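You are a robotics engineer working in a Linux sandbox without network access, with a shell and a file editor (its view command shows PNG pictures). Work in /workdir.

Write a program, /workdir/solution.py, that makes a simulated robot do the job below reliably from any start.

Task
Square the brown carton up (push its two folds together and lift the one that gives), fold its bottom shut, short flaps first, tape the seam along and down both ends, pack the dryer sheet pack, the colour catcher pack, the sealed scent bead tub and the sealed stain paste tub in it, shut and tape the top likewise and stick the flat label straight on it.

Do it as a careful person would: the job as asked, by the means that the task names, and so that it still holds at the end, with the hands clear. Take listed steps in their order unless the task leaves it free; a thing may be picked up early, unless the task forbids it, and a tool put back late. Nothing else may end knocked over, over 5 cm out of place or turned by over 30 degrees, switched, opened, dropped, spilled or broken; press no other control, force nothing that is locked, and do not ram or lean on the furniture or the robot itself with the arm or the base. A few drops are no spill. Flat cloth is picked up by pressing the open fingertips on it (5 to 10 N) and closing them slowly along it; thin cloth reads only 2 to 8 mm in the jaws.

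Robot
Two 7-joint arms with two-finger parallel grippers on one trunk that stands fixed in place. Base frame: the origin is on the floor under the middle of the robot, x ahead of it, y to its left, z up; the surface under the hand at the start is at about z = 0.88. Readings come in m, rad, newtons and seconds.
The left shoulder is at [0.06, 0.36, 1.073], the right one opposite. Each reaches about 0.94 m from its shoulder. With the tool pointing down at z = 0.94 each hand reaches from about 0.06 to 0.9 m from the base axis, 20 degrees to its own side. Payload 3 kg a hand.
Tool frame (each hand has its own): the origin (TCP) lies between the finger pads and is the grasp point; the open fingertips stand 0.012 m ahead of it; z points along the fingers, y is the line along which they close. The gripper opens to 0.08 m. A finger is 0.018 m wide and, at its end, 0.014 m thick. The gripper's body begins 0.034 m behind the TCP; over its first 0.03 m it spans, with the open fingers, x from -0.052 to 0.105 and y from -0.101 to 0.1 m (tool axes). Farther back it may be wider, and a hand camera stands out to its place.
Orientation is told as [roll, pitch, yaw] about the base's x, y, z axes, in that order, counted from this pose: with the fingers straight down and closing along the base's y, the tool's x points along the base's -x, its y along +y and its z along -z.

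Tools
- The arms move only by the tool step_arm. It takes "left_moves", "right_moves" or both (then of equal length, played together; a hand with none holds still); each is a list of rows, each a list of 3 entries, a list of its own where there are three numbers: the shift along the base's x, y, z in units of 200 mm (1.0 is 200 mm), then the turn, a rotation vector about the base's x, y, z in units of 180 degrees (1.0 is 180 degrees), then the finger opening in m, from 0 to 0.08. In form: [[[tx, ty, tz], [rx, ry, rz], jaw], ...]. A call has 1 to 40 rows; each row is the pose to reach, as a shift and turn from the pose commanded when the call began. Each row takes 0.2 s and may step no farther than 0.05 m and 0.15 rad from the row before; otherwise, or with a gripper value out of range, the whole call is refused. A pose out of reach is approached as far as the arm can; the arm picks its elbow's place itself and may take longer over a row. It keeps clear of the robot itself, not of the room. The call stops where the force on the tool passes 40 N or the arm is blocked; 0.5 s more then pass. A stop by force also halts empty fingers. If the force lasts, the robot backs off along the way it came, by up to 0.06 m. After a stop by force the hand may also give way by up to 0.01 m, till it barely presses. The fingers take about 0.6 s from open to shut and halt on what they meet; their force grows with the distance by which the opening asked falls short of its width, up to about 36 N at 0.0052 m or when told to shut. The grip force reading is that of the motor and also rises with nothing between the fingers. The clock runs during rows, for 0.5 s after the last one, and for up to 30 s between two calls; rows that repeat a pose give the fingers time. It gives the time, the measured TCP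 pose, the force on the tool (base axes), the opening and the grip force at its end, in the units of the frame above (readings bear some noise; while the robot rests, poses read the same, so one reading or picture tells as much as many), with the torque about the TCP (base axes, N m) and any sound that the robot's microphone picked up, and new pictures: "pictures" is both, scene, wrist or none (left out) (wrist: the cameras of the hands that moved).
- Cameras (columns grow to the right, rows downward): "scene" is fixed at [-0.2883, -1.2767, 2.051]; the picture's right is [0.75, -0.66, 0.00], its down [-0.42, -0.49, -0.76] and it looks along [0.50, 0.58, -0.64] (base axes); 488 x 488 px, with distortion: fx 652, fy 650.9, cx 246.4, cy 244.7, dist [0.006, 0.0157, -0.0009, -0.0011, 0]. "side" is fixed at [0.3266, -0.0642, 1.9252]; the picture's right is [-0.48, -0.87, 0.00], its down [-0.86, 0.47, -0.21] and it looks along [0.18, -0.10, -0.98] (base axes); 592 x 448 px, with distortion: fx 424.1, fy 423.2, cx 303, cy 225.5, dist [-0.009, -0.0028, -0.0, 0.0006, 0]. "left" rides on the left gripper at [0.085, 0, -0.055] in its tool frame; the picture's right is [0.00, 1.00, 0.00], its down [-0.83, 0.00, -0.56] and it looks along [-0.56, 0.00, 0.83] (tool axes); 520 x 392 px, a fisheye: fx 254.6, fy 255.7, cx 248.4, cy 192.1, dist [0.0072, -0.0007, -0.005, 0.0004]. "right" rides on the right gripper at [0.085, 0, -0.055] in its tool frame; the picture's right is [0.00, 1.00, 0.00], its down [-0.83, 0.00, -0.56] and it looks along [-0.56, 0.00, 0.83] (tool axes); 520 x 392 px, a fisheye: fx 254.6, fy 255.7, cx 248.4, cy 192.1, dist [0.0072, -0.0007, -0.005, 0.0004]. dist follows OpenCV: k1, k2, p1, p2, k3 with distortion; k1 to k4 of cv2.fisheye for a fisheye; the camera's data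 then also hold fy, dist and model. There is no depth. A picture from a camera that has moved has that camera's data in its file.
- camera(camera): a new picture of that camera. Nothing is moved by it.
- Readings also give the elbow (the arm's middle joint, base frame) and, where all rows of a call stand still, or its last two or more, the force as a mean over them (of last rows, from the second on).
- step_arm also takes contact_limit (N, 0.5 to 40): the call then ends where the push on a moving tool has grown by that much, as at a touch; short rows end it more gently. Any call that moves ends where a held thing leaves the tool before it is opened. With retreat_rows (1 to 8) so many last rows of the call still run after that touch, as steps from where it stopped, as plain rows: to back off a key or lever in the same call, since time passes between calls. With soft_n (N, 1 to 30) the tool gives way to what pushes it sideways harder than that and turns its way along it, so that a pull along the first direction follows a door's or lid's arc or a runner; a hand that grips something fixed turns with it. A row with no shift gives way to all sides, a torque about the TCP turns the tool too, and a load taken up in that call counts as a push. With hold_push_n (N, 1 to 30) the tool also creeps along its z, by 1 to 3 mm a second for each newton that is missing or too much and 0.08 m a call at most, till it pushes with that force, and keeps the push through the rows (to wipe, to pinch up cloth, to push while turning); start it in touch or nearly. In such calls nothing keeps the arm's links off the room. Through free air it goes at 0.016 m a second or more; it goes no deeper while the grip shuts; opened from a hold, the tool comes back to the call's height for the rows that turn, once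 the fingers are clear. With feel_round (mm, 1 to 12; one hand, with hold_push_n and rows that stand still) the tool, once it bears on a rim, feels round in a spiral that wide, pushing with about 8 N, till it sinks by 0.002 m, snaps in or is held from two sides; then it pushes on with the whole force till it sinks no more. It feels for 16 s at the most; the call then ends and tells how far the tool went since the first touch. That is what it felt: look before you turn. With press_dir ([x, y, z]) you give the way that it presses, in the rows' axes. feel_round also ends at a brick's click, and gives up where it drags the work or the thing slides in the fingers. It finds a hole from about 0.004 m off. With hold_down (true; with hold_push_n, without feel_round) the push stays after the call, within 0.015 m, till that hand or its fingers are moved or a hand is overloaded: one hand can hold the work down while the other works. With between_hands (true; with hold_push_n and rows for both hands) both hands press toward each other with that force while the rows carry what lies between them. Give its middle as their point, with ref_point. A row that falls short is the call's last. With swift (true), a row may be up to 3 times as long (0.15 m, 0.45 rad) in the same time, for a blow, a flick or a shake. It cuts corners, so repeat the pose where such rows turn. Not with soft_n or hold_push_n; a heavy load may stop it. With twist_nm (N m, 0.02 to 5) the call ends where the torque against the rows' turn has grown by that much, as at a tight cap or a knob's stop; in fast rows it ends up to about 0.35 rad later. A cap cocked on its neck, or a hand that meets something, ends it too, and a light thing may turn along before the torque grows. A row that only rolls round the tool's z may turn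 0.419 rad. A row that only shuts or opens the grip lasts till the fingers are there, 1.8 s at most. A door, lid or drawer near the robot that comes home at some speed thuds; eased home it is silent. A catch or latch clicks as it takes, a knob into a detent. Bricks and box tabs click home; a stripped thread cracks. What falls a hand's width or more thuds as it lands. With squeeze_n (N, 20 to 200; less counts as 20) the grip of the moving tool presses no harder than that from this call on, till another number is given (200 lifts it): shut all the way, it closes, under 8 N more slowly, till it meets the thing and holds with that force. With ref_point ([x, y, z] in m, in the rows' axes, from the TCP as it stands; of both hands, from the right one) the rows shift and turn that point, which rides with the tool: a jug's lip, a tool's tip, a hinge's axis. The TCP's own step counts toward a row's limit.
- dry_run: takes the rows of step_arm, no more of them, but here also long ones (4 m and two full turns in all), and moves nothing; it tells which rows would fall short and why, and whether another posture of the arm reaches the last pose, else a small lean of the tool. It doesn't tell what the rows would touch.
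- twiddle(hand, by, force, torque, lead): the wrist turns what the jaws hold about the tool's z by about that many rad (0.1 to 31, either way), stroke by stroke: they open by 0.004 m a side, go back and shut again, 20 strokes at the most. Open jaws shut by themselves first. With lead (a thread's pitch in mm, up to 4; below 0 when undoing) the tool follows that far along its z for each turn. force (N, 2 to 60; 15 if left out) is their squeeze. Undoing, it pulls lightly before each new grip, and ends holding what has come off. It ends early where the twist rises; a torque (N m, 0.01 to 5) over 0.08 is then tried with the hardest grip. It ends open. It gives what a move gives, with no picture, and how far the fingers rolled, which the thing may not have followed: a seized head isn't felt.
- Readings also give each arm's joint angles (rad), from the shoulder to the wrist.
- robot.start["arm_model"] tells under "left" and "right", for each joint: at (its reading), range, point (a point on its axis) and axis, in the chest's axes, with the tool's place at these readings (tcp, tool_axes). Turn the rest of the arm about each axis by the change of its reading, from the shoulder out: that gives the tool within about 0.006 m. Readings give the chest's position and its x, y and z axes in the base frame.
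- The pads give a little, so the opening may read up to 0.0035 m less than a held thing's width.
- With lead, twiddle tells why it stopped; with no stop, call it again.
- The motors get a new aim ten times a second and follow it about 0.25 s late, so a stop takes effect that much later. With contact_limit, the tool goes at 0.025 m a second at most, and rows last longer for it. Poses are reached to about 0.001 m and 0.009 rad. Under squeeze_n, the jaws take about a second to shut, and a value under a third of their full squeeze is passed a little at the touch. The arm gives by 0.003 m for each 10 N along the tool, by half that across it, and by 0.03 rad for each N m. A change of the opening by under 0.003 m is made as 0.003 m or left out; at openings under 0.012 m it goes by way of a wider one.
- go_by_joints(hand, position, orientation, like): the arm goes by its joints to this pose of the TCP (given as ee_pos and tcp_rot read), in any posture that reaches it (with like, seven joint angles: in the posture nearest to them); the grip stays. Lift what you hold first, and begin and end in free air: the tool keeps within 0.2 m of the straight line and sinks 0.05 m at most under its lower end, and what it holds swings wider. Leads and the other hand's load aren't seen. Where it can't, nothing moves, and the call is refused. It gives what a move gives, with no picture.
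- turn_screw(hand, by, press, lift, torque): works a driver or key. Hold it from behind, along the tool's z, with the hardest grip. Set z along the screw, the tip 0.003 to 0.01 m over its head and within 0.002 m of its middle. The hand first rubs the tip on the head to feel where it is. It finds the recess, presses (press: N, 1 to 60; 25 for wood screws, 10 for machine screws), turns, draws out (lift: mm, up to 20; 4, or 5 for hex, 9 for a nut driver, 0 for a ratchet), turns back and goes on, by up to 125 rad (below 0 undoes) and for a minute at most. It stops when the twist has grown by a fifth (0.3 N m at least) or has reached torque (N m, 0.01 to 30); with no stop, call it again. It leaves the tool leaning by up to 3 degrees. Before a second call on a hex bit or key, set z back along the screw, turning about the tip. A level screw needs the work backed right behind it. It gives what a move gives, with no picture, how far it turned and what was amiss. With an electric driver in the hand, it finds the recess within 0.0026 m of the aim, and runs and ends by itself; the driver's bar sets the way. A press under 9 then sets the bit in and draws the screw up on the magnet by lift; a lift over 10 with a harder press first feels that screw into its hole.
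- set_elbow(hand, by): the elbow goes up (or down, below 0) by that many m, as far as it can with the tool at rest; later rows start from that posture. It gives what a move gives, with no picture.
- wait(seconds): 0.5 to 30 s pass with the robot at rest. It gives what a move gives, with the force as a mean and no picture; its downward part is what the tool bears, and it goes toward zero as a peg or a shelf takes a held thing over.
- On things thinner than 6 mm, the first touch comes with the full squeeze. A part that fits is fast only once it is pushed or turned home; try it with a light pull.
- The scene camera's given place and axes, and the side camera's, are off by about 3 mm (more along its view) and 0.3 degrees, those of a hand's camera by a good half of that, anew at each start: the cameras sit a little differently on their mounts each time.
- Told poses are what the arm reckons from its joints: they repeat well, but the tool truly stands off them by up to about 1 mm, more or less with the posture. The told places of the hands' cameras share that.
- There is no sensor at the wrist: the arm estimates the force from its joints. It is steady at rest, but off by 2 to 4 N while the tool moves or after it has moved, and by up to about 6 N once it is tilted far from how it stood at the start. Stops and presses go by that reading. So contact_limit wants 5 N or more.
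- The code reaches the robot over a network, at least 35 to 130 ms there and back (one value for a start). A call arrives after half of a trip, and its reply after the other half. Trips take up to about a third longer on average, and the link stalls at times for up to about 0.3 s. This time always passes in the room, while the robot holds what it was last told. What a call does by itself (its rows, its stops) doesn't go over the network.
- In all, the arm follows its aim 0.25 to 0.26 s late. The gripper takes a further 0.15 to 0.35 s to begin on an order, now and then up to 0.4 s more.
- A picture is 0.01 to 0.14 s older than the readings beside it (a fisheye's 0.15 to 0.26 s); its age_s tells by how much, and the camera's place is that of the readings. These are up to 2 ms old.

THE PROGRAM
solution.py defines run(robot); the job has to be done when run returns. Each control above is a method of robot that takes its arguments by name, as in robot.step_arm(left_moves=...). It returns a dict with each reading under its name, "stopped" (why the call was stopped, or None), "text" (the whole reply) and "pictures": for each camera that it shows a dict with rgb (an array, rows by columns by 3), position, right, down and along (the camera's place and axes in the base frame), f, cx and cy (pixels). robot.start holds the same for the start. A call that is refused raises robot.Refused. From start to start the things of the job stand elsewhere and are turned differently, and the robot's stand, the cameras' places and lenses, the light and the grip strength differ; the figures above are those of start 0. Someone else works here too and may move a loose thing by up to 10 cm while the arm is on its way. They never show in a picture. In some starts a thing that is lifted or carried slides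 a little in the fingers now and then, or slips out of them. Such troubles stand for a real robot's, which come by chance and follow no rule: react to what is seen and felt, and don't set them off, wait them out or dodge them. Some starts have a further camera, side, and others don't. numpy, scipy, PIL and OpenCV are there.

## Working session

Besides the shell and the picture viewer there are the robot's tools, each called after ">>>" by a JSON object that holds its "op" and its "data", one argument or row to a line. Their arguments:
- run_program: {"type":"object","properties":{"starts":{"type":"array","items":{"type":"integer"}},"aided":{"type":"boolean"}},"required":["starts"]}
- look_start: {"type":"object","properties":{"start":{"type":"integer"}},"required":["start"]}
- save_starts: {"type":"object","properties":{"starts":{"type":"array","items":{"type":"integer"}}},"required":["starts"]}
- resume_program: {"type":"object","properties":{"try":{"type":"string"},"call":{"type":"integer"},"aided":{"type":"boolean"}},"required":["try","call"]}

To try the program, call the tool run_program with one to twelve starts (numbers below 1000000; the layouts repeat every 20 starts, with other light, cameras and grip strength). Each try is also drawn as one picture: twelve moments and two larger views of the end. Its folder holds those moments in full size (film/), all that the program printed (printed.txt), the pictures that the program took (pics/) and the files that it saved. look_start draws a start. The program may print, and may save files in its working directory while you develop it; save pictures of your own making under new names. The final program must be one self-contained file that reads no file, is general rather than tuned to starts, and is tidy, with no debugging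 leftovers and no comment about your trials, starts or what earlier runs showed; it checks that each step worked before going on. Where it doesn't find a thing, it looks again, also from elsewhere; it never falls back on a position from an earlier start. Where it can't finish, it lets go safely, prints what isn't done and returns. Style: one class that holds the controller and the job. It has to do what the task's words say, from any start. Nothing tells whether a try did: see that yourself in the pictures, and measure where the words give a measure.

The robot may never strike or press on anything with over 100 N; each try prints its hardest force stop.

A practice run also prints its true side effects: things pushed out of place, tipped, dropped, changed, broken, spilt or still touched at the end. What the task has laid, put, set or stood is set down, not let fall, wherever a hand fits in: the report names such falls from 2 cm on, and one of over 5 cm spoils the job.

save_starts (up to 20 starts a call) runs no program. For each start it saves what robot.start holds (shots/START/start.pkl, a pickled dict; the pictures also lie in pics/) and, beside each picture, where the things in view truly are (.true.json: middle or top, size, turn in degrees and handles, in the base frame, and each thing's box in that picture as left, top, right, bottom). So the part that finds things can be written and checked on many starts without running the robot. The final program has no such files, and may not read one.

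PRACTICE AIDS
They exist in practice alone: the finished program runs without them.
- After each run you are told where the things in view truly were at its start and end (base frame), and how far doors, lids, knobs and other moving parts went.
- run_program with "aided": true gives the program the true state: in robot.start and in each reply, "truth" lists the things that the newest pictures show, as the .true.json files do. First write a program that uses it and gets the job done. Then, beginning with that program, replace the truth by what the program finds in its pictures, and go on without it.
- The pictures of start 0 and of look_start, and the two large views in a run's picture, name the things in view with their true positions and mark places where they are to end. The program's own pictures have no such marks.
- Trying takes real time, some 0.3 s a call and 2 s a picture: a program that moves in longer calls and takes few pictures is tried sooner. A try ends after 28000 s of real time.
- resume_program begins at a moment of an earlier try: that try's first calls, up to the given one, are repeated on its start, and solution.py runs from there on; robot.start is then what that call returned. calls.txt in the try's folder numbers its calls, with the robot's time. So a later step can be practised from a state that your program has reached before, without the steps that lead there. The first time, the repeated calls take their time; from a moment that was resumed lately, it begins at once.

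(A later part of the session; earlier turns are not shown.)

View /workdir/v/m.png

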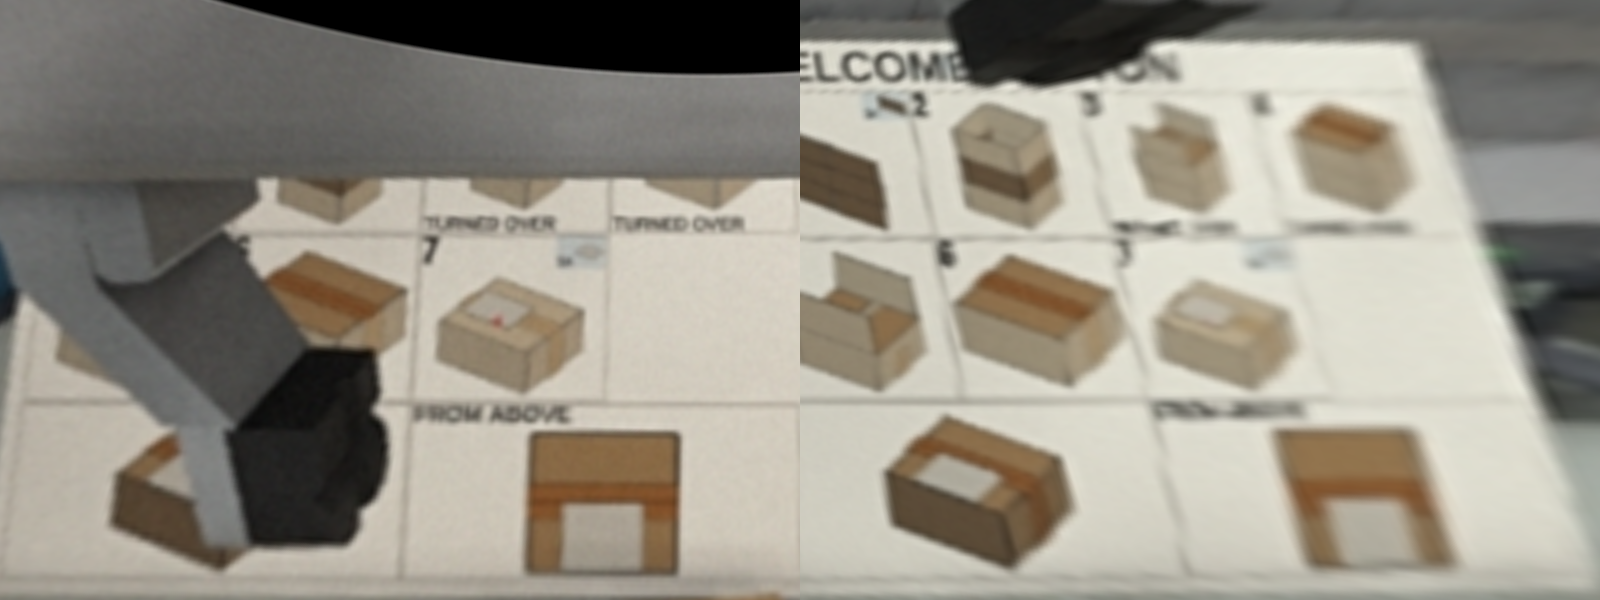

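```bash
cd /workdir; ls; wc dev/job.py; sed -n 1,330p dev/job.py
```

```text
ak.py
dev
ed.py
fv.py
kin.py
mk.py
mock.py
mont.py
ortho.py
pics
runs
shots
showtruth.py
solution.py
start0
v
  992  6391 51602 dev/job.py
"""Squares a flat carton up, shuts and tapes its bottom, packs it, shuts and tapes its top and labels it.

Things are found by fitting their outlines to the colours that the two hand cameras see.
Lengths are in metres and angles in degrees. A pose is (position, tool axes, jaw opening).
"""
import cv2
import numpy as np
from scipy.spatial.transform import Rotation as Rot

X, Y, Z = np.eye(3)
DOWN = np.diag([-1.0, 1.0, -1.0])
SIDE = {"left": 1.0, "right": -1.0}
BOTH = tuple(SIDE)

# A place and a posture for each arm in which all its joints have room.
HOME = {"left": ((0.48, 0.12, 1.26), (-1.05, -0.78, 0.84, 2.24, 1.57, 1.9, 1.3)),
        "right": ((0.48, -0.56, 1.26), (-0.3, 0.1, -0.55, 1.64, 0.88, 2.2, 0.92))}

# The points of the hand that bear on the card, in tool axes.
TIP_EDGE = np.array([-0.009, 0.0, 0.012])
HEEL = np.array([-0.052, 0.0, -0.055])

TABLE, BOARD_TOP, FEEDER_TOP, GUN_LEVEL = 0.88, 0.892, 0.967, 0.921
BOARD, FEEDER, LABEL = (0.34, 0.22), (0.118, 0.12), (0.114, 0.091)

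# The carton's frame lies amid its walls, with y along the seam. Flaps are listed as far, left, near, right,
# each with its angle inward from upright.
LENGTH, WIDTH, HEIGHT, CARD, FLAP, SHORT_HINGE = 0.21, 0.185, 0.091, 0.0035, 0.094, 0.041
FLAPS = {"spread": (0, -74, 0, -74), "open": (0, 0, 0, 0), "half folded": (10, 55, 20, 55),
         "ajar": (50, 85, 50, 85), "shut": (90, 90, 90, 90)}

# The tape gun's frame lies at the place where its handle is held, with x toward the roller.
ROLLER = np.array([0.186, -0.034, 0.0])
HANDLE = 0.022

GOODS = {"stain paste tub": (0.053, 0.053, 0.04), "scent bead tub": (0.049, 0.049, 0.048),
         "colour catcher pack": (0.032, 0.07, 0.046), "dryer sheet pack": (0.036, 0.075, 0.05)}
SLOTS = dict(zip(GOODS, ((-0.037, -0.036), (-0.037, 0.038), (0.036, -0.03), (0.036, 0.03))))

# Hue, hue tolerance and least saturation, in the plane of log(red / green) and log(green / blue).
COLOURS = {"card": (58, 24, 0.245), "tape": (62, 16, 0.66), "red": (0, 22, 0.45),
           **dict(zip(GOODS, ((148, 25, 0.17), (-64, 25, 0.25), (48, 16, 0.62), (180, 16, 0.3))))}
GOOD_MATCH = 0.42


def vec(*values):
    return np.array(values, float)


def unit(v):
    return v / np.linalg.norm(v)


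def cos(degrees):
    return np.cos(np.radians(degrees))


def sin(degrees):
    return np.sin(np.radians(degrees))


def turn(axis, degrees):
    return Rot.from_rotvec(axis * np.radians(degrees)).as_matrix()


def tool(z, x):
    """Tool axes with the fingers along z and the camera toward x."""
    z = unit(z)
    x = unit(x - z * np.dot(x, z))
    return np.column_stack([x, np.cross(z, x), z])


def rectangle(middle, yaw, size):
    return middle + np.array([[1, -1], [1, 1], [-1, 1], [-1, -1]]) * size[:2] / 2 @ turn(Z, yaw).T[:2]


def disc(middle, diameter):
    angles = np.arange(0, 360, 15)
    return middle + diameter / 2 * np.column_stack([cos(angles), sin(angles), 0 * angles])


def strip(start, end, half):
    return np.array([start - half, start + half, end + half, end - half])


def skirt(top, height):
    ahead = np.roll(top, -1, 0)
    return np.stack([top, ahead, ahead - height * Z, top - height * Z], 1)


def block(middle, yaw, size):
    """The faces of a box, given by the middle of its top."""
    top = rectangle(middle, yaw, size)
    return np.array([top, top - size[2] * Z, *skirt(top, size[2])])


def carton_faces(shear, below, flaps):
    """The carton in its own frame, reaching `below` under its walls; the last four faces are the flaps."""
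    walls, leaves = list(block(SHORT_HINGE * Z, 0, (WIDTH, LENGTH, SHORT_HINGE + HEIGHT / 2 + below))), []
    for out, angle in zip((X, Y, -X, -Y), flaps):
        depth, span, top = (WIDTH, LENGTH, HEIGHT / 2) if out[0] else (LENGTH, WIDTH, SHORT_HINGE)
        hinge, side = (depth + CARD) / 2 * out + top * Z, np.cross(Z, out)
        walls.append(strip(hinge, hinge - (top + HEIGHT / 2 + below) * Z, span / 2 * side) + CARD / 2 * out)
        edge = hinge + FLAP * (cos(angle) * Z - sin(angle) * out)
        leaves.append(strip(hinge, edge, (span / 2 - 0.002) * side) + CARD / 2 * abs(sin(angle)) * Z)
    return np.array(walls + leaves) @ np.array([[cos(shear), sin(shear), 0], Y, Z])


def hand_boxes(jaw):
    """Fingertips, knuckles, body, heel and camera in tool axes: the middle of each one's front, and its size."""
    fingers = [(vec(0, side * (jaw + size[1]) / 2, front), size) for side in (1, -1)
               for front, size in ((0.012, (0.018, 0.014, 0.022)), (-0.01, (0.024, 0.027, 0.024)))]
    return fingers + [(vec(0, 0, -0.034), (0.06, 0.204, 0.06)), (vec(-0.026, 0, -0.034), (0.052, 0.042, 0.04)),
                      (vec(0.055, 0, -0.047), (0.1, 0.044, 0.04))]


def around(place, reach, step, yaws=(0,)):
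    offsets = np.arange(-reach, reach + step / 2, step)
    return [place] + [place + vec(x, y, yaw) for x in offsets for y in offsets for yaw in yaws]


def outlines(faces):
    faces = np.asarray(faces)[:, :, None]
    steps = np.linspace(0, 1, 10, endpoint=False)[:, None]
    return (faces + steps * (np.roll(faces, -1, 1) - faces)).reshape(len(faces), -1, 3)


def project(view, points):
    x, y, z = ((points - view["position"]) @ view[axis] for axis in ("right", "down", "along"))
    radius = np.hypot(x, y) + 1e-12
    angle = np.minimum(np.arctan2(radius, z), 1.5)
    scale = angle * np.polyval([*view["dist"][::-1], 1], angle ** 2) / radius
    return np.stack([view["f"] * scale * x + view["cx"], view["fy"] * scale * y + view["cy"]], -1)


def paint(view, layers):
    """Draws layers of (weight, faces), each over those before it."""
    canvas = np.zeros(view["rgb"].shape[:2], np.float32)
    for weight, faces in layers:
        for outline in np.round(16 * project(view, outlines(faces))).astype(np.int32):
            cv2.fillPoly(canvas, [outline], weight, shift=4)
    return canvas


def chroma(rgb):
    return -np.diff(np.log(rgb + 2.0), axis=-1)


def colour_cast(rgb):
    """The tint that the grey and white things of a picture share."""
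    pixels = cv2.blur(rgb, (5, 5))[::4, ::4].reshape(-1, 3)
    tints, cast = chroma(pixels[(pixels.min(1) > 40) & (pixels.max(1) < 240)]), np.zeros(2)
    for reach in (0.3, 0.15, 0.1, 0.1, 0.1):
        cast = np.median(tints[np.linalg.norm(tints - cast, axis=1) < reach], 0)
    return cast


def evidence(view, colour):
    """For each pixel, from 1 (it has that colour) through 0 (hidden or too dark to tell) to -1."""
    if colour.startswith("not "):
        return -evidence(view, colour[4:])
    smooth = cv2.GaussianBlur(view["rgb"].astype(np.float32), (0, 0), 0.6)
    light = smooth.max(2)
    if colour == "dark":
        seen = np.clip((1 - light / (cv2.GaussianBlur(light, (0, 0), 9) + 1)) / 0.2, -1, 1)
    else:
        hue, spread, least = COLOURS[colour]
        tints = chroma(smooth) - view["cast"]
        along, across = tints @ vec(cos(hue), sin(hue)), tints @ vec(-sin(hue), cos(hue))
        margin = np.minimum(along - least, along * sin(spread) / cos(spread) - np.abs(across))
        seen = np.clip(margin / 0.05, -1, 1) * np.clip((light - 12) / 20, 0, 1)
    return (cv2.GaussianBlur(seen, (0, 0), 1.5) * view["clear"]).astype(np.float32)


def fit(views, colour, shape, guesses, steps):
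    """Finds the values with which shape(*values) covers the colour best, and how well its outline matches."""
    maps = [(view, evidence(view, colour)) for view in views]

    def score(values):
        layers = shape(*values)
        return sum(np.vdot(paint(view, layers), seen) for view, seen in maps)

    best = vec(*max(guesses, key=score))
    top = score(best)
    moves = np.diag(steps)[np.nonzero(steps)]
    moves = np.vstack([moves, moves[0] + moves[1], moves[0] - moves[1]])
    for scale in 0.5 ** np.arange(6):
        before = None
        while top != before:
            before = top
            for move in scale * np.vstack([moves, -moves]):
                tried = score(best + move)
                if tried > top:
                    best, top = best + move, tried
    inside, outside, band = [], [], np.ones((13, 13), np.uint8)
    for view, seen in maps:
        drawn = (paint(view, shape(*best)) == 1).astype(np.uint8)
        inside.extend(seen[(drawn > cv2.erode(drawn, band)) & (seen != 0)])
        outside.extend(seen[(drawn < cv2.dilate(drawn, band)) & (seen != 0)])
    return best, (sum(inside) / (len(inside) + 30) - sum(outside) / (len(outside) + 30)) / 2


class Packer:
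    """The controller and the job. A step that goes wrong raises RuntimeError."""

    GUN_HOLD = turn(Y, -16.5) @ DOWN

    def __init__(self, robot):
        self.robot = robot
        self.now = robot.start
        self.aim = {hand: self.measured(hand) for hand in BOTH}
        self.jaw = {hand: 0.08 for hand in BOTH}
        self.cast, self.mount = {}, {}
        self.places = {}                            # x, y and yaw of each thing as last seen
        self.spot = vec(0.5, -0.22, TABLE + 0.06)   # the work place; until it is known, where to look first
        self.centre, self.yaw, self.shear, self.flaps, self.below = None, 0.0, 0.0, FLAPS["open"], FLAP
        self.way_back = None                        # the hand that carries a thing, and the poses that put it back

    # ---- moving

    def measured(self, hand):
        return (vec(*self.now[hand + "_ee_pos"]),
                Rot.from_euler("xyz", self.now[hand + "_tcp_rot"]).as_matrix() @ DOWN)

    def play(self, rows, **options):
        """Plays rows of poses. Returns False at a touch that contact_limit asked for; any other stop raises."""
        for first in range(0, len(next(iter(rows.values()))), 40):
            part = {hand: path[first:first + 40] for hand, path in rows.items()}
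            moves = {}
            for hand, path in part.items():
                p0, R0 = self.aim[hand]
                moves[hand + "_moves"] = [[((p - p0) / 0.2).tolist(),
                                           (Rot.from_matrix(R @ R0.T).as_rotvec() / np.pi).tolist(), float(jaw)]
                                          for p, R, jaw in path]
            self.now = self.robot.step_arm(**moves, **options)
            short, stopped = "out of reach" in self.now["text"], self.now["stopped"]
            for hand, path in part.items():
                p, R, self.jaw[hand] = path[-1]
                self.aim[hand] = self.measured(hand) if short or stopped or "hold_push_n" in options else (p, R)
            if stopped and "contact_limit" in options:
                return False
            if stopped:
                raise RuntimeError(stopped)
            if short and any(np.linalg.norm(path[-1][0] - self.aim[hand][0]) > 0.02 for hand, path in part.items()):
                raise RuntimeError("a pose is out of reach")
        return True

    def go(self, left=None, right=None, speed=0.2, spin=0.65, hold=0, **options):
        """Moves each hand straight to a pose or through a list of them; what a pose leaves out stays as it is."""
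        ways = {}
        for hand, way in zip(BOTH, (left, right)):
            if way is not None:
                ways[hand] = [(*self.aim[hand], self.jaw[hand])]
                for pose in [way] if isinstance(way, tuple) else way:
                    pose += (None,) * (3 - len(pose))
                    ways[hand].append(tuple(old if new is None else new for new, old in zip(pose, ways[hand][-1])))
        rows = {hand: [] for hand in ways}
        for k in range(1, max(map(len, ways.values()))):
            legs = {hand: (way[min(k - 1, len(way) - 1)], way[min(k, len(way) - 1)]) for hand, way in ways.items()}
            turns = {hand: Rot.from_matrix(b[1] @ a[1].T).as_rotvec() for hand, (a, b) in legs.items()}
            seconds = max(max(np.linalg.norm(b[0] - a[0]) / speed, np.linalg.norm(turns[hand]) / spin)
                          for hand, (a, b) in legs.items())
            count = max(1, int(np.ceil(seconds / 0.2 - 1e-6)))
            for hand, (a, b) in legs.items():
                rows[hand] += [(a[0] + t * (b[0] - a[0]), Rot.from_rotvec(t * turns[hand]).as_matrix() @ a[1], b[2])
                               for t in np.arange(1, count + 1) / count]
        return self.play({hand: path + path[-1:] * hold for hand, path in rows.items()}, **options)

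    def move(self, hand, *poses, **options):
        return self.go(**{hand: list(poses)}, **options)

    def both(self, pairs, **options):
        return self.go(*map(list, zip(*pairs)), **options)

    def swing(self, hand, p, R, like):
        self.now = self.robot.go_by_joints(hand=hand, position=p.tolist(), like=list(like),
                                           orientation=Rot.from_matrix(R @ DOWN.T).as_euler("xyz").tolist())
        self.aim[hand] = self.measured(hand)
        if self.now["stopped"]:
            raise RuntimeError(self.now["stopped"])

    def rest_pose(self, hand):
        """Clear of the work place, with the camera on it."""
        s = SIDE[hand]
        return self.spot + vec(-0.02, s * 0.26, 0.32), turn(X, s * 28) @ tool(-s * Y, Z), 0.08

    def stand_back(self):
        self.go(*map(self.rest_pose, BOTH))

    def relax(self):
        """Stands back by way of the home postures, so that the joints do not drift toward their limits."""
        for hand, (place, joints) in HOME.items():
            self.swing(hand, vec(*place), self.rest_pose(hand)[1], joints)
        self.stand_back()

    # ---- looking

    def picture(self, hand):
        """A picture from that hand's camera, taken since the last move."""
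        pictures = self.now.setdefault("pictures", {})
        if hand not in pictures:
            pictures.update(self.robot.camera(camera=hand)["pictures"])
        return pictures[hand]

    def calibrate(self, hand):
        """Measures a camera's colour cast and, by where it sees the finger pads, how it sits on its mount."""
        picture = self.picture(hand)
        (p, R), sight = self.measured(hand), turn(Y, -55)
        middle = self.now[hand + "_gripper_width"] / 2 + 0.0048
        pads = np.vstack([block(vec(0, side * middle, 0.011), 0, (0.016, 0.0097, 0.0162)) for side in (1, -1)])
        shift, match = fit([dict(picture, clear=1)], "dark", lambda *by: [(1, p + (pads - sight @ by) @ R.T)],
                           around(np.zeros(3), 0.002, 0.002), (0.002, 0.002, 0.004))
        self.mount[hand] = sight @ shift if match > 0.35 and np.linalg.norm(shift) < 0.01 else np.zeros(3)
        self.cast[hand] = colour_cast(picture["rgb"])

    def look(self, hands, screens=()):
        """New views; what lies behind the camera's own hand or behind a screen counts as hidden."""
        views = []
        for hand in hands:
            p, R = self.measured(hand)
            view = dict(self.picture(hand), cast=self.cast[hand])
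            view["position"] = view["position"] + R @ self.mount[hand]
            own = [block(middle, 0, size) for middle, size in hand_boxes(self.now[hand + "_gripper_width"])[:-1]]
            hidden = paint(view, [(1, p + np.vstack(own) @ R.T)] + [(1, [screen]) for screen in screens])
            views.append(dict(view, clear=cv2.dilate(hidden, np.ones((7, 7))) == 0))
        return views

    def seek(self, name, hands, sighted):
        """Calls sighted() from where the hands are and then from elsewhere, until it says yes."""
        for shift in (None, vec(-0.03, 0, 0.06), vec(0, 0.05, 0.03), vec(0, -0.1, 0)):
```

```bash
cd /workdir; sed -n 330,660p dev/job.py
```

```text
        for shift in (None, vec(-0.03, 0, 0.06), vec(0, 0.05, 0.03), vec(0, -0.1, 0)):
            if shift is not None:
                self.go(**{hand: (self.aim[hand][0] + shift,) for hand in hands})
            if sighted():
                return
        raise RuntimeError(f"the {name} is not to be seen")

    def sight(self, name, views, reach=0.12):
        """Finds a thing within reach of its last place, and notes where it is."""
        colour, step, yaws = {"flat carton": ("card", 0.06, (0,)), "tape gun": ("red", 0.02, (0, -20, 20)),
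                              "label": ("not dark", 0.008, (0,))}.get(name, (name, 0.02, (0, -45, 45, 90)))
        is_round = name in GOODS and GOODS[name][0] == GOODS[name][1]
        guesses = around(self.places[name], reach, step, (0,) if is_round else yaws)
        place, match = fit(views, colour, lambda *at: self.layers(name, *at), guesses,
                           (step / 3, step / 3, 0 if is_round else 5))
        if match > GOOD_MATCH:
            self.places[name] = vec(*place[:2], (place[2] + 90) % 180 - 90)
        return match > GOOD_MATCH

    def find(self, name, *hands, reach=0.12):
        self.seek(name, hands, lambda: self.sight(name, self.look(hands, self.obstacles(name)), reach))
        return self.frame(name, *self.places[name])

    def frame(self, name, x, y, yaw):
        """The origin and axes of a thing at that place; the origin of goods is the middle of their top."""
        levels = {"flat carton": TABLE, "tape gun": GUN_LEVEL, "label": FEEDER_TOP}
        return vec(x, y, levels.get(name) or self.floor(x, y) + GOODS[name][2]), turn(Z, yaw)

    def layers(self, name, x, y, yaw):
        origin, axes = self.frame(name, x, y, yaw)
        if name == "flat carton":
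            return [(1, [rectangle(origin + 2.5 * CARD * Z, yaw, (HEIGHT + 2 * FLAP - CARD, LENGTH + WIDTH - CARD))])]
        if name == "tape gun":
            return [(1, block(origin + axes @ vec(-0.042, 0, 0.0145), yaw, (0.128, 0.02, 0.0225))),
                    (1, [disc(origin + axes @ vec(0.082, 0.0265, 0.0245), 0.0705)])]
        if name == "label":
            return [(1, [rectangle(origin, yaw, LABEL)]), (0, [rectangle(origin, yaw, vec(*LABEL) - 0.02)])]
        width, length, height = GOODS[name]
        top = disc(origin, width) if width == length else rectangle(origin, yaw, (width, length))
        return [(0.5, skirt(top, height)), (1, [top])]

    def sight_carton(self, states, hands):
        """Finds the standing carton; says whether its flaps are in one of those states."""
        def shape(x, y, yaw, shear, *flaps):
            return [(1, vec(x, y, level) + carton_faces(shear, self.below, flaps) @ turn(Z, yaw).T)]

        level = TABLE + self.below + HEIGHT / 2
        places = around(vec(*self.centre[:2], self.yaw), 0.04 * (len(hands) - 1), 0.04, (0, -20, 20))
        values, match = fit(self.look(hands), "card", shape,
                            [(*place, 0, *FLAPS[state]) for place in places for state in states],
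                            (0.008, 0.008, 4) + ((2, 4, 4, 4, 4) if hands == BOTH else (0,) * 5))
        flaps = np.minimum(values[4:], 90)
        if match < 0.5 or not any(np.all(np.abs(flaps - FLAPS[state]) < (25, 45, 25, 45)) for state in states):
            return False
        self.centre, (self.yaw, self.shear), self.flaps = vec(*values[:2], level), values[2:4], flaps
        return True

    def find_carton(self, *states):
        self.seek(" or ".join(states) + " carton", BOTH, lambda: self.sight_carton(states, BOTH))

    def sight_lying(self):
        """Finds the carton on its side; says whether it is square."""
        def shape(x, y, yaw, shear):
            faces = carton_faces(shear, FLAP, FLAPS["open"]) @ (turn(Z, yaw) @ turn(Y, -90)).T
            return [(1, vec(x, y, TABLE + CARD + WIDTH / 2 * cos(shear)) + faces)]

        guesses = [(*place, 0) for place in around(vec(*self.spot[:2], 0), 0.1, 0.05)]
        (x, y, yaw, shear), match = fit(self.look(BOTH), "card", shape, guesses, (0.008, 0.008, 4, 4))
        self.centre = vec(x, y, TABLE + CARD + WIDTH / 2)
        return match > 0.5 and abs(shear) < 20 and abs(yaw) < 20

    # ---- picking and putting back

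    def pick(self, hand, name, grasp, stages, squeeze):
        """Closes in on a thing stage by stage, seeing at each that it is still there, and grips it.

        A grasp is the tool's place and axes in the thing's frame, and the width between the fingers.
        Returns the pose of the grip.
        """
        (offset, R, width), aimed = grasp, self.places[name]

        def pose(back):
            origin, axes = self.frame(name, *aimed)
            return origin + axes @ (offset - back * R[:, 2]), axes @ R, min(0.08, width + 0.022)

        for back in stages:
            self.move(hand, pose(back), speed=0.12)
            seen = self.sight(name, self.look([hand], self.obstacles(name)))
            if not seen or np.any(np.abs(self.places[name] - aimed) > (0.008, 0.008, 8)):
                raise RuntimeError(f"the {name} has moved")
            if back == stages[0]:
                aimed = self.places[name]
        grip = pose(0)
        self.move(hand, grip, hold=1, contact_limit=9)
        if np.linalg.norm(self.measured(hand)[0] - grip[0]) > 0.005:
            raise RuntimeError(f"the fingers do not get round the {name}")
        self.move(hand, (None, None, 0.0), hold=2, squeeze_n=squeeze)
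        if abs(self.now[hand + "_gripper_width"] - width + 0.001) > 0.004:
            raise RuntimeError(f"the {name} is not in the grip")
        self.way_back = hand, [(grip[0] + 0.2 * Z, grip[1]), grip]
        return grip

    def put_back(self):
        hand, (*way, (p, R, jaw)) = self.way_back
        self.move(hand, *way, (p + 0.02 * Z, R))
        self.move(hand, (p,), speed=0.025, hold=1)
        self.move(hand, (None, None, jaw), hold=1)
        self.way_back = None
        self.move(hand, (p + 0.2 * Z,))

    # ---- squaring the carton up

    def survey(self):
        """Finds the work place, which is the free stretch of the table beside the label feeder."""
        self.stand_back()
        self.places["flat carton"] = vec(*self.spot[:2], 0)
        middle, _ = self.find("flat carton", *BOTH, reach=0.24)
        self.go(left=(middle + vec(-0.03, 0.36, 0.27), DOWN))
        self.places["label"] = vec(middle[0] + 0.12, middle[1] + 0.36, 0)
        label, _ = self.find("label", "left")
        self.spot = vec(label[0] - 0.14, label[1] - 0.34, TABLE)

    def drag_flat(self):
        """Drags the flat carton until its folds point at the two hands. Returns its middle."""
        goal = self.spot - 0.025 * X
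        for _ in range(4):
            self.go((self.spot + vec(-0.05, 0.23, 0.28), DOWN, 0.08), (self.spot + vec(-0.05, -0.15, 0.28), DOWN, 0.08))
            middle, axes = self.find("flat carton", *BOTH)
            if np.linalg.norm(middle - goal) < 0.008 and abs(self.places["flat carton"][2]) < 1.5:
                return middle
            self.go(right=[(middle + 0.15 * Z, axes @ DOWN), (middle + 0.04 * Z,)])
            self.go(right=(middle + 0.01 * Z,), contact_limit=8)
            self.go(right=(vec(*goal[:2], self.aim["right"][0][2]), DOWN), speed=0.05, spin=0.3, hold_push_n=8)
            self.go(right=(goal + 0.1 * Z,))
            self.aim["right"] = self.measured("right")
        raise RuntimeError("the flat carton does not come to the work place")

    @staticmethod
    def raised_fold(corner, angle):
        """The right fold, with the left one at `corner` and the walls opened by `angle`."""
        return corner + vec(0, -LENGTH - WIDTH * cos(angle), CARD + WIDTH * sin(angle))

    @staticmethod
    def stop_pose(corner, angle):
        """The left hand as a stop for the left fold, leaning away as the wall rises."""
        tilt = np.interp(angle, (36, 50, 60), (-8, 20, 24))
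        R = turn(X, -tilt) @ tool(-Z, Y)
        height = 0.002 + 0.012 * cos(tilt) + 0.009 * abs(sin(tilt))

        def wall(z):
            return CARD * sin(angle) - max(0.0, z - CARD * (1 + cos(angle))) * cos(angle) / sin(angle)

        stop = max(wall(height + p[2]) - p[1] for p in (R @ TIP_EDGE, R @ vec(-0.009, 0, 0.007), R @ HEEL))
        return corner + vec(0, stop, height), R, 0.05

    def push_pose(self, corner, angle):
        """The right hand's upright fingers pushing the right fold and lifting it."""
        R = turn(X, -2) @ tool(-Z, Y)
        edge = self.raised_fold(corner, angle) - CARD * vec(0, sin(angle), cos(angle))
        return edge - np.interp(angle, (14, 36), (0.0045, 0.008)) * Z - R @ vec(0.009, 0, 0.012), R, 0.05

    def fork_pose(self, corner, angle):
        """The right hand's open jaws astride the right fold."""
        pitch = np.interp(angle, (10, 60, 90), (74, 72, 68))
        R = turn(X, 90 - pitch) @ DOWN
        held = min(angle, 90)
        below = 0.05 * cos(pitch) - CARD * (1 + cos(held))
        inward = 0.05 * sin(pitch) - CARD * sin(held) + below * cos(max(held, pitch)) / sin(max(held, pitch))
        hover = np.interp(angle, (30, 75, 95), (0.002, 0.001, -0.005))
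        jaw = np.interp(angle, (90, 130), (0.05, 0.08))
        return self.raised_fold(corner, angle) + vec(0, inward, CARD + hover) - R @ vec(0, jaw / 2, 0.012), R, jaw

    def square_up(self):
        """Pushes the folds together and lifts the right one, on past square, so that the card springs back to it."""
        fold = self.drag_flat() + (LENGTH + WIDTH) / 2 * Y
        push, fork = self.push_pose, self.fork_pose

        def poses(lifter, angle, press=None, up=0.0):
            corner = fold + vec(0, -np.interp(angle, (7, 14, 20, 36, 45), (0, 0.006, 0.025, 0.12, 0.14)), up)
            if press is None:
                press = np.interp(angle, (7, 14, 20, 40, 80), (0.021, 0.019, 0.01, 0.005, 0.003))
            return self.stop_pose(corner - press / 2 * Y, angle), lifter(corner + press / 2 * Y, angle)

        self.both([poses(push, 2, -0.016, 0.12), poses(push, 2, -0.016, 0.02)])
        self.both([poses(push, 2, -0.016), poses(push, 2), poses(push, 7), poses(push, 14)], speed=0.03)
        self.both([poses(push, angle) for angle in (20, 28, 36)], speed=0.06, hold=5)
        self.both([poses(push, *at) for at in ((28, 0.003), (20, 0.002), (14, 0.001), (8, 0), (6, -0.016))], speed=0.06)
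        self.go(right=[poses(push, 6, -0.016, 0.07)[1], poses(fork, 5, -0.016, 0.07)[1], poses(fork, 5, -0.016, 0.02)[1]])
        self.both([poses(fork, *at) for at in ((5, -0.016), (5, 0.005), (10, 0.012), (14, 0.012))], speed=0.03)
        for angles in ((20, 28, 36, 40), (45, 50, 60, 70), (80, 90, 95, 100)):
            self.both([poses(fork, angle) for angle in angles], speed=0.06)
        p, rest = self.aim["left"][0], self.rest_pose("left")
        self.go(left=[(p + vec(0, 0.012, 0.03),), (p + vec(0, 0.05, 0.2),), (rest[0], DOWN), rest])
        self.go(right=[poses(fork, angle)[1] for angle in range(105, 131, 5)], speed=0.06)
        self.now = self.robot.wait(seconds=25)
        self.go(right=[poses(fork, angle)[1] for angle in range(125, 89, -5)], speed=0.06)
        self.go(right=poses(fork, 90, -0.02, 0.025)[1], speed=0.04)
        wall = fold + vec(0, -0.14 - LENGTH - CARD, 0.09)
        self.go(right=[(wall + vec(0, -0.06, 0.14), DOWN), (wall + vec(0, -0.055, 0.07), turn(X, -25) @ tool(Y, Z), 0.06)])
        self.go(right=[(wall - 0.045 * Y,), (wall + 0.055 * Y,), (wall + 0.02 * Y,)], speed=0.06)
        self.stand_back()
        self.seek("squared carton", BOTH, self.sight_lying)

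    # ---- turning and shifting the carton

    def within_reach(self):
        return self.spot - np.clip(self.spot[0] - 0.53, 0.0, 0.035) * X

    @staticmethod
    def squeeze_poses(axis, roll, tilt, gap):
        """The left fingertip as a pivot on one end wall, and the right one's two as the drive on the other."""
        pivot = turn(Z, 12) @ turn(X, 30) @ tool(-Y, Z)
        drive = turn(Y, roll) @ turn(X, -tilt) @ tool(Y, Z)
        half = (LENGTH / 2 + CARD + gap) * Y
        return ((axis + half - pivot @ vec(0.009, 0.014, 0.012), pivot, 0.0),
                (axis - half - 0.009 * abs(sin(tilt)) * Y - drive @ vec(0, 0, 0.012), drive, 0.07))

    def roll_over(self, middle, half, grip, goal, rolls, tilts, lift):
        """Lifts the carton between the hands, rolls it about y and sets it down at the goal.

        `half` is its half size in x and z and `grip` the place of the hands from its middle, both before the roll.
        """
        def squeeze(share, gap, up):
            angle = share * (rolls[1] - rolls[0])
            at = middle + share * (goal - middle)
            at[2] = TABLE + up + half[0] * abs(sin(angle)) + half[1] * abs(cos(angle))
            return self.squeeze_poses(at + turn(Y, angle) @ grip, rolls[0] + angle, np.interp(share, (0, 1), tilts), gap)

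        self.go(right=(vec(middle[0] - 0.02, middle[1] - 0.2, TABLE + 0.3), DOWN))
        self.both([squeeze(0, 0.04, 0.12), squeeze(0, 0.025, 0.06)])
        self.both([squeeze(0, 0.02, 0)], speed=0.08)
        self.both([squeeze(0, -0.005, 0)], speed=0.03, hold=2)
        self.both([squeeze(0, -0.005, lift)], speed=0.04)
        self.both([squeeze(share, -0.005, lift) for share in np.linspace(0, 1, 19)[1:]], speed=0.12, spin=0.5)
        self.both([squeeze(1, -0.005, 0), squeeze(1, 0.01, 0)], speed=0.03)
        self.both([squeeze(1, 0.03, 0.03), squeeze(1, 0.05, 0.15)])
        self.centre, self.yaw = goal, 0.0
        self.stand_back()
        self.relax()

    def stand_up(self):
        """Stands the carton on its top flaps, so that its bottom is up."""
        self.seek("squared carton", BOTH, self.sight_lying)
        self.roll_over(self.centre, (HEIGHT / 2 + FLAP, WIDTH / 2 + CARD), 0.028 * Z, self.within_reach(),
                       rolls=(-90, 0), tilts=(0, 0), lift=0.012)
        self.find_carton("open")

    def turn_upright(self):
        self.below = FLAP
        self.find_carton("shut")
        half = (HEIGHT + FLAP + CARD / 2) / 2
        middle = vec(*self.centre[:2], TABLE + half)
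        self.roll_over(middle, (WIDTH / 2 + CARD, half), self.centre - middle - 0.024 * Z, self.within_reach(),
                       rolls=(-180, 0), tilts=(-10, 14), lift=0.03)
        self.below = CARD / 2
        self.find_carton("open")

    def slide(self, goal, yaw):
        """Presses on the lid and slides the carton to a place and a yaw, in small circles that ease the turning."""
        def pose(centre, heading, up):
            return centre + (HEIGHT / 2 + CARD / 2 + 0.012 + up) * Z, turn(Z, heading) @ tool(-Z, -Y), 0.08

        above = self.spot + vec(0, -0.13, 0.32), DOWN
        self.find_carton("ajar", "shut")
        for _ in range(3):
            shift, by = vec(*(goal - self.centre)[:2], 0), 1.03 * (yaw - self.yaw)
            rounds = max(1, round(abs(by) / 20))
            self.go(right=[above, pose(self.centre, self.yaw, 0.08)])
            self.go(right=pose(self.centre, self.yaw, 0.006), speed=0.05)
            self.go(right=pose(self.centre, self.yaw, -0.005), speed=0.012)
            self.go(right=[pose(self.centre + t * shift + 0.015 * (turn(Z, 360 * rounds * t) @ Y - Y), self.yaw + t * by, -0.005)
                           for t in np.linspace(0, 1, 10 * rounds + 1)[1:]], speed=0.1)
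            self.go(right=pose(self.centre + shift, self.yaw + by, 0.08), speed=0.06)
            self.go(right=[above, self.rest_pose("right")])
            self.centre += shift
            self.yaw = yaw = (yaw + 90) % 180 - 90
            self.relax()
            self.find_carton("ajar", "shut")
            if np.linalg.norm((goal - self.centre)[:2]) < 0.02 and abs(yaw - self.yaw) < 7:
                return
        raise RuntimeError("the carton does not follow the hand")

    # ---- folding

    def at_carton(self, p, R, jaw=0.08):
        return self.centre + turn(Z, self.yaw) @ p, turn(Z, self.yaw) @ R, jaw

    def short_pose(self, hand, angle, away=0.0, jaw=0.08, up=0.0):
        """The lower finger on a short flap, with the near long flap between the jaws."""
        s, lever = SIDE[hand], 0.032
        point = vec(-0.034, s * (LENGTH / 2 + CARD / 2 - lever * sin(angle) + CARD / 2 * cos(angle) + away),
                    SHORT_HINGE + lever * cos(angle) + CARD / 2 * sin(angle) + up)
        R = turn(Y, 35) @ turn(X, s * 18 * angle / 92) @ tool(-s * Y, Z)
        return self.at_carton(point - R @ (TIP_EDGE - s * (jaw / 2 + 0.014) * Y), R, jaw)

    def far_pose(self, angle, up=0.0):
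        """The right hand's fingertips on the far long flap."""
        lever = 0.072
        point = vec(WIDTH / 2 + CARD / 2 - lever * sin(angle) + CARD / 2 * cos(angle), -0.02,
                    HEIGHT / 2 + lever * cos(angle) + CARD / 2 * sin(angle) + up)
        R = turn(Y, np.interp(angle, (10, 80), (-10, 25))) @ DOWN
        return self.at_carton(point - R @ vec(0.009, 0, 0.012) + 0.018 * max(0.0, sin(angle - 65)) * Z, R)

    def near_pose(self, angle, up=0.0, out=0.0):
        """The left hand's finger on the near long flap."""
        lever, jaw = 0.076, 0.035
        point = vec(-(WIDTH / 2 + CARD / 2 - lever * sin(angle) + CARD / 2 * cos(angle)), LENGTH / 2 - 0.02 + out,
                    HEIGHT / 2 + lever * cos(angle) + CARD / 2 * sin(angle) + up)
        R = turn(X, 25) @ tool(-Y, Z)
        return self.at_carton(point - R @ TIP_EDGE + jaw / 2 * X, R, jaw)

    def fold_flaps(self):
        """Folds both short flaps, then the long ones over them, which spring back to ajar and keep them down."""
        short = self.short_pose
        self.find_carton("open", "half folded")
        self.both([[short(hand, 0, away, up=up) for hand in BOTH] for away, up in ((0.06, 0.08), (0.03, 0))])
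        self.both([[short(hand, angle) for hand in BOTH] for angle in (0, 15, 30, 45)], speed=0.03)
        self.yaw += 1.2 * self.shear    # the fingers drag the walls square, so that the flaps fit between them
        self.both([[short(hand, angle) for hand in BOTH] for angle in (60, 70, 80, 90, 97)], speed=0.03)
        self.both([[short(hand, 97, jaw=jaw) for hand in BOTH] for jaw in np.linspace(0.076, 0.028, 13)])
        self.go(right=[short("right", 97, away, 0.028, 0.006) for away in (0, 0.06)], speed=0.05)
        self.go(right=[(self.aim["right"][0] + vec(0, -0.01, 0.15),), self.far_pose(-10, 0.06), self.far_pose(-10)])
        self.go(right=[self.far_pose(angle) for angle in (*range(0, 90, 10), 92)], speed=0.05)
        self.go(left=[short("left", 97, away, 0.06, 0.006) for away in (0, 0.06)], speed=0.05)
        self.go(left=[self.near_pose(10, out=0.05), self.near_pose(10)])
        self.go(left=[self.near_pose(angle) for angle in (*range(20, 91, 10), 94)], speed=0.05)
        self.go(self.near_pose(90, 0.08), self.far_pose(90, 0.08), speed=0.1)
        self.stand_back()
        self.find_carton("ajar", "shut")

    def spread_pose(self, hand, angle, lever=0.07, up=0.0, under=False):
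```

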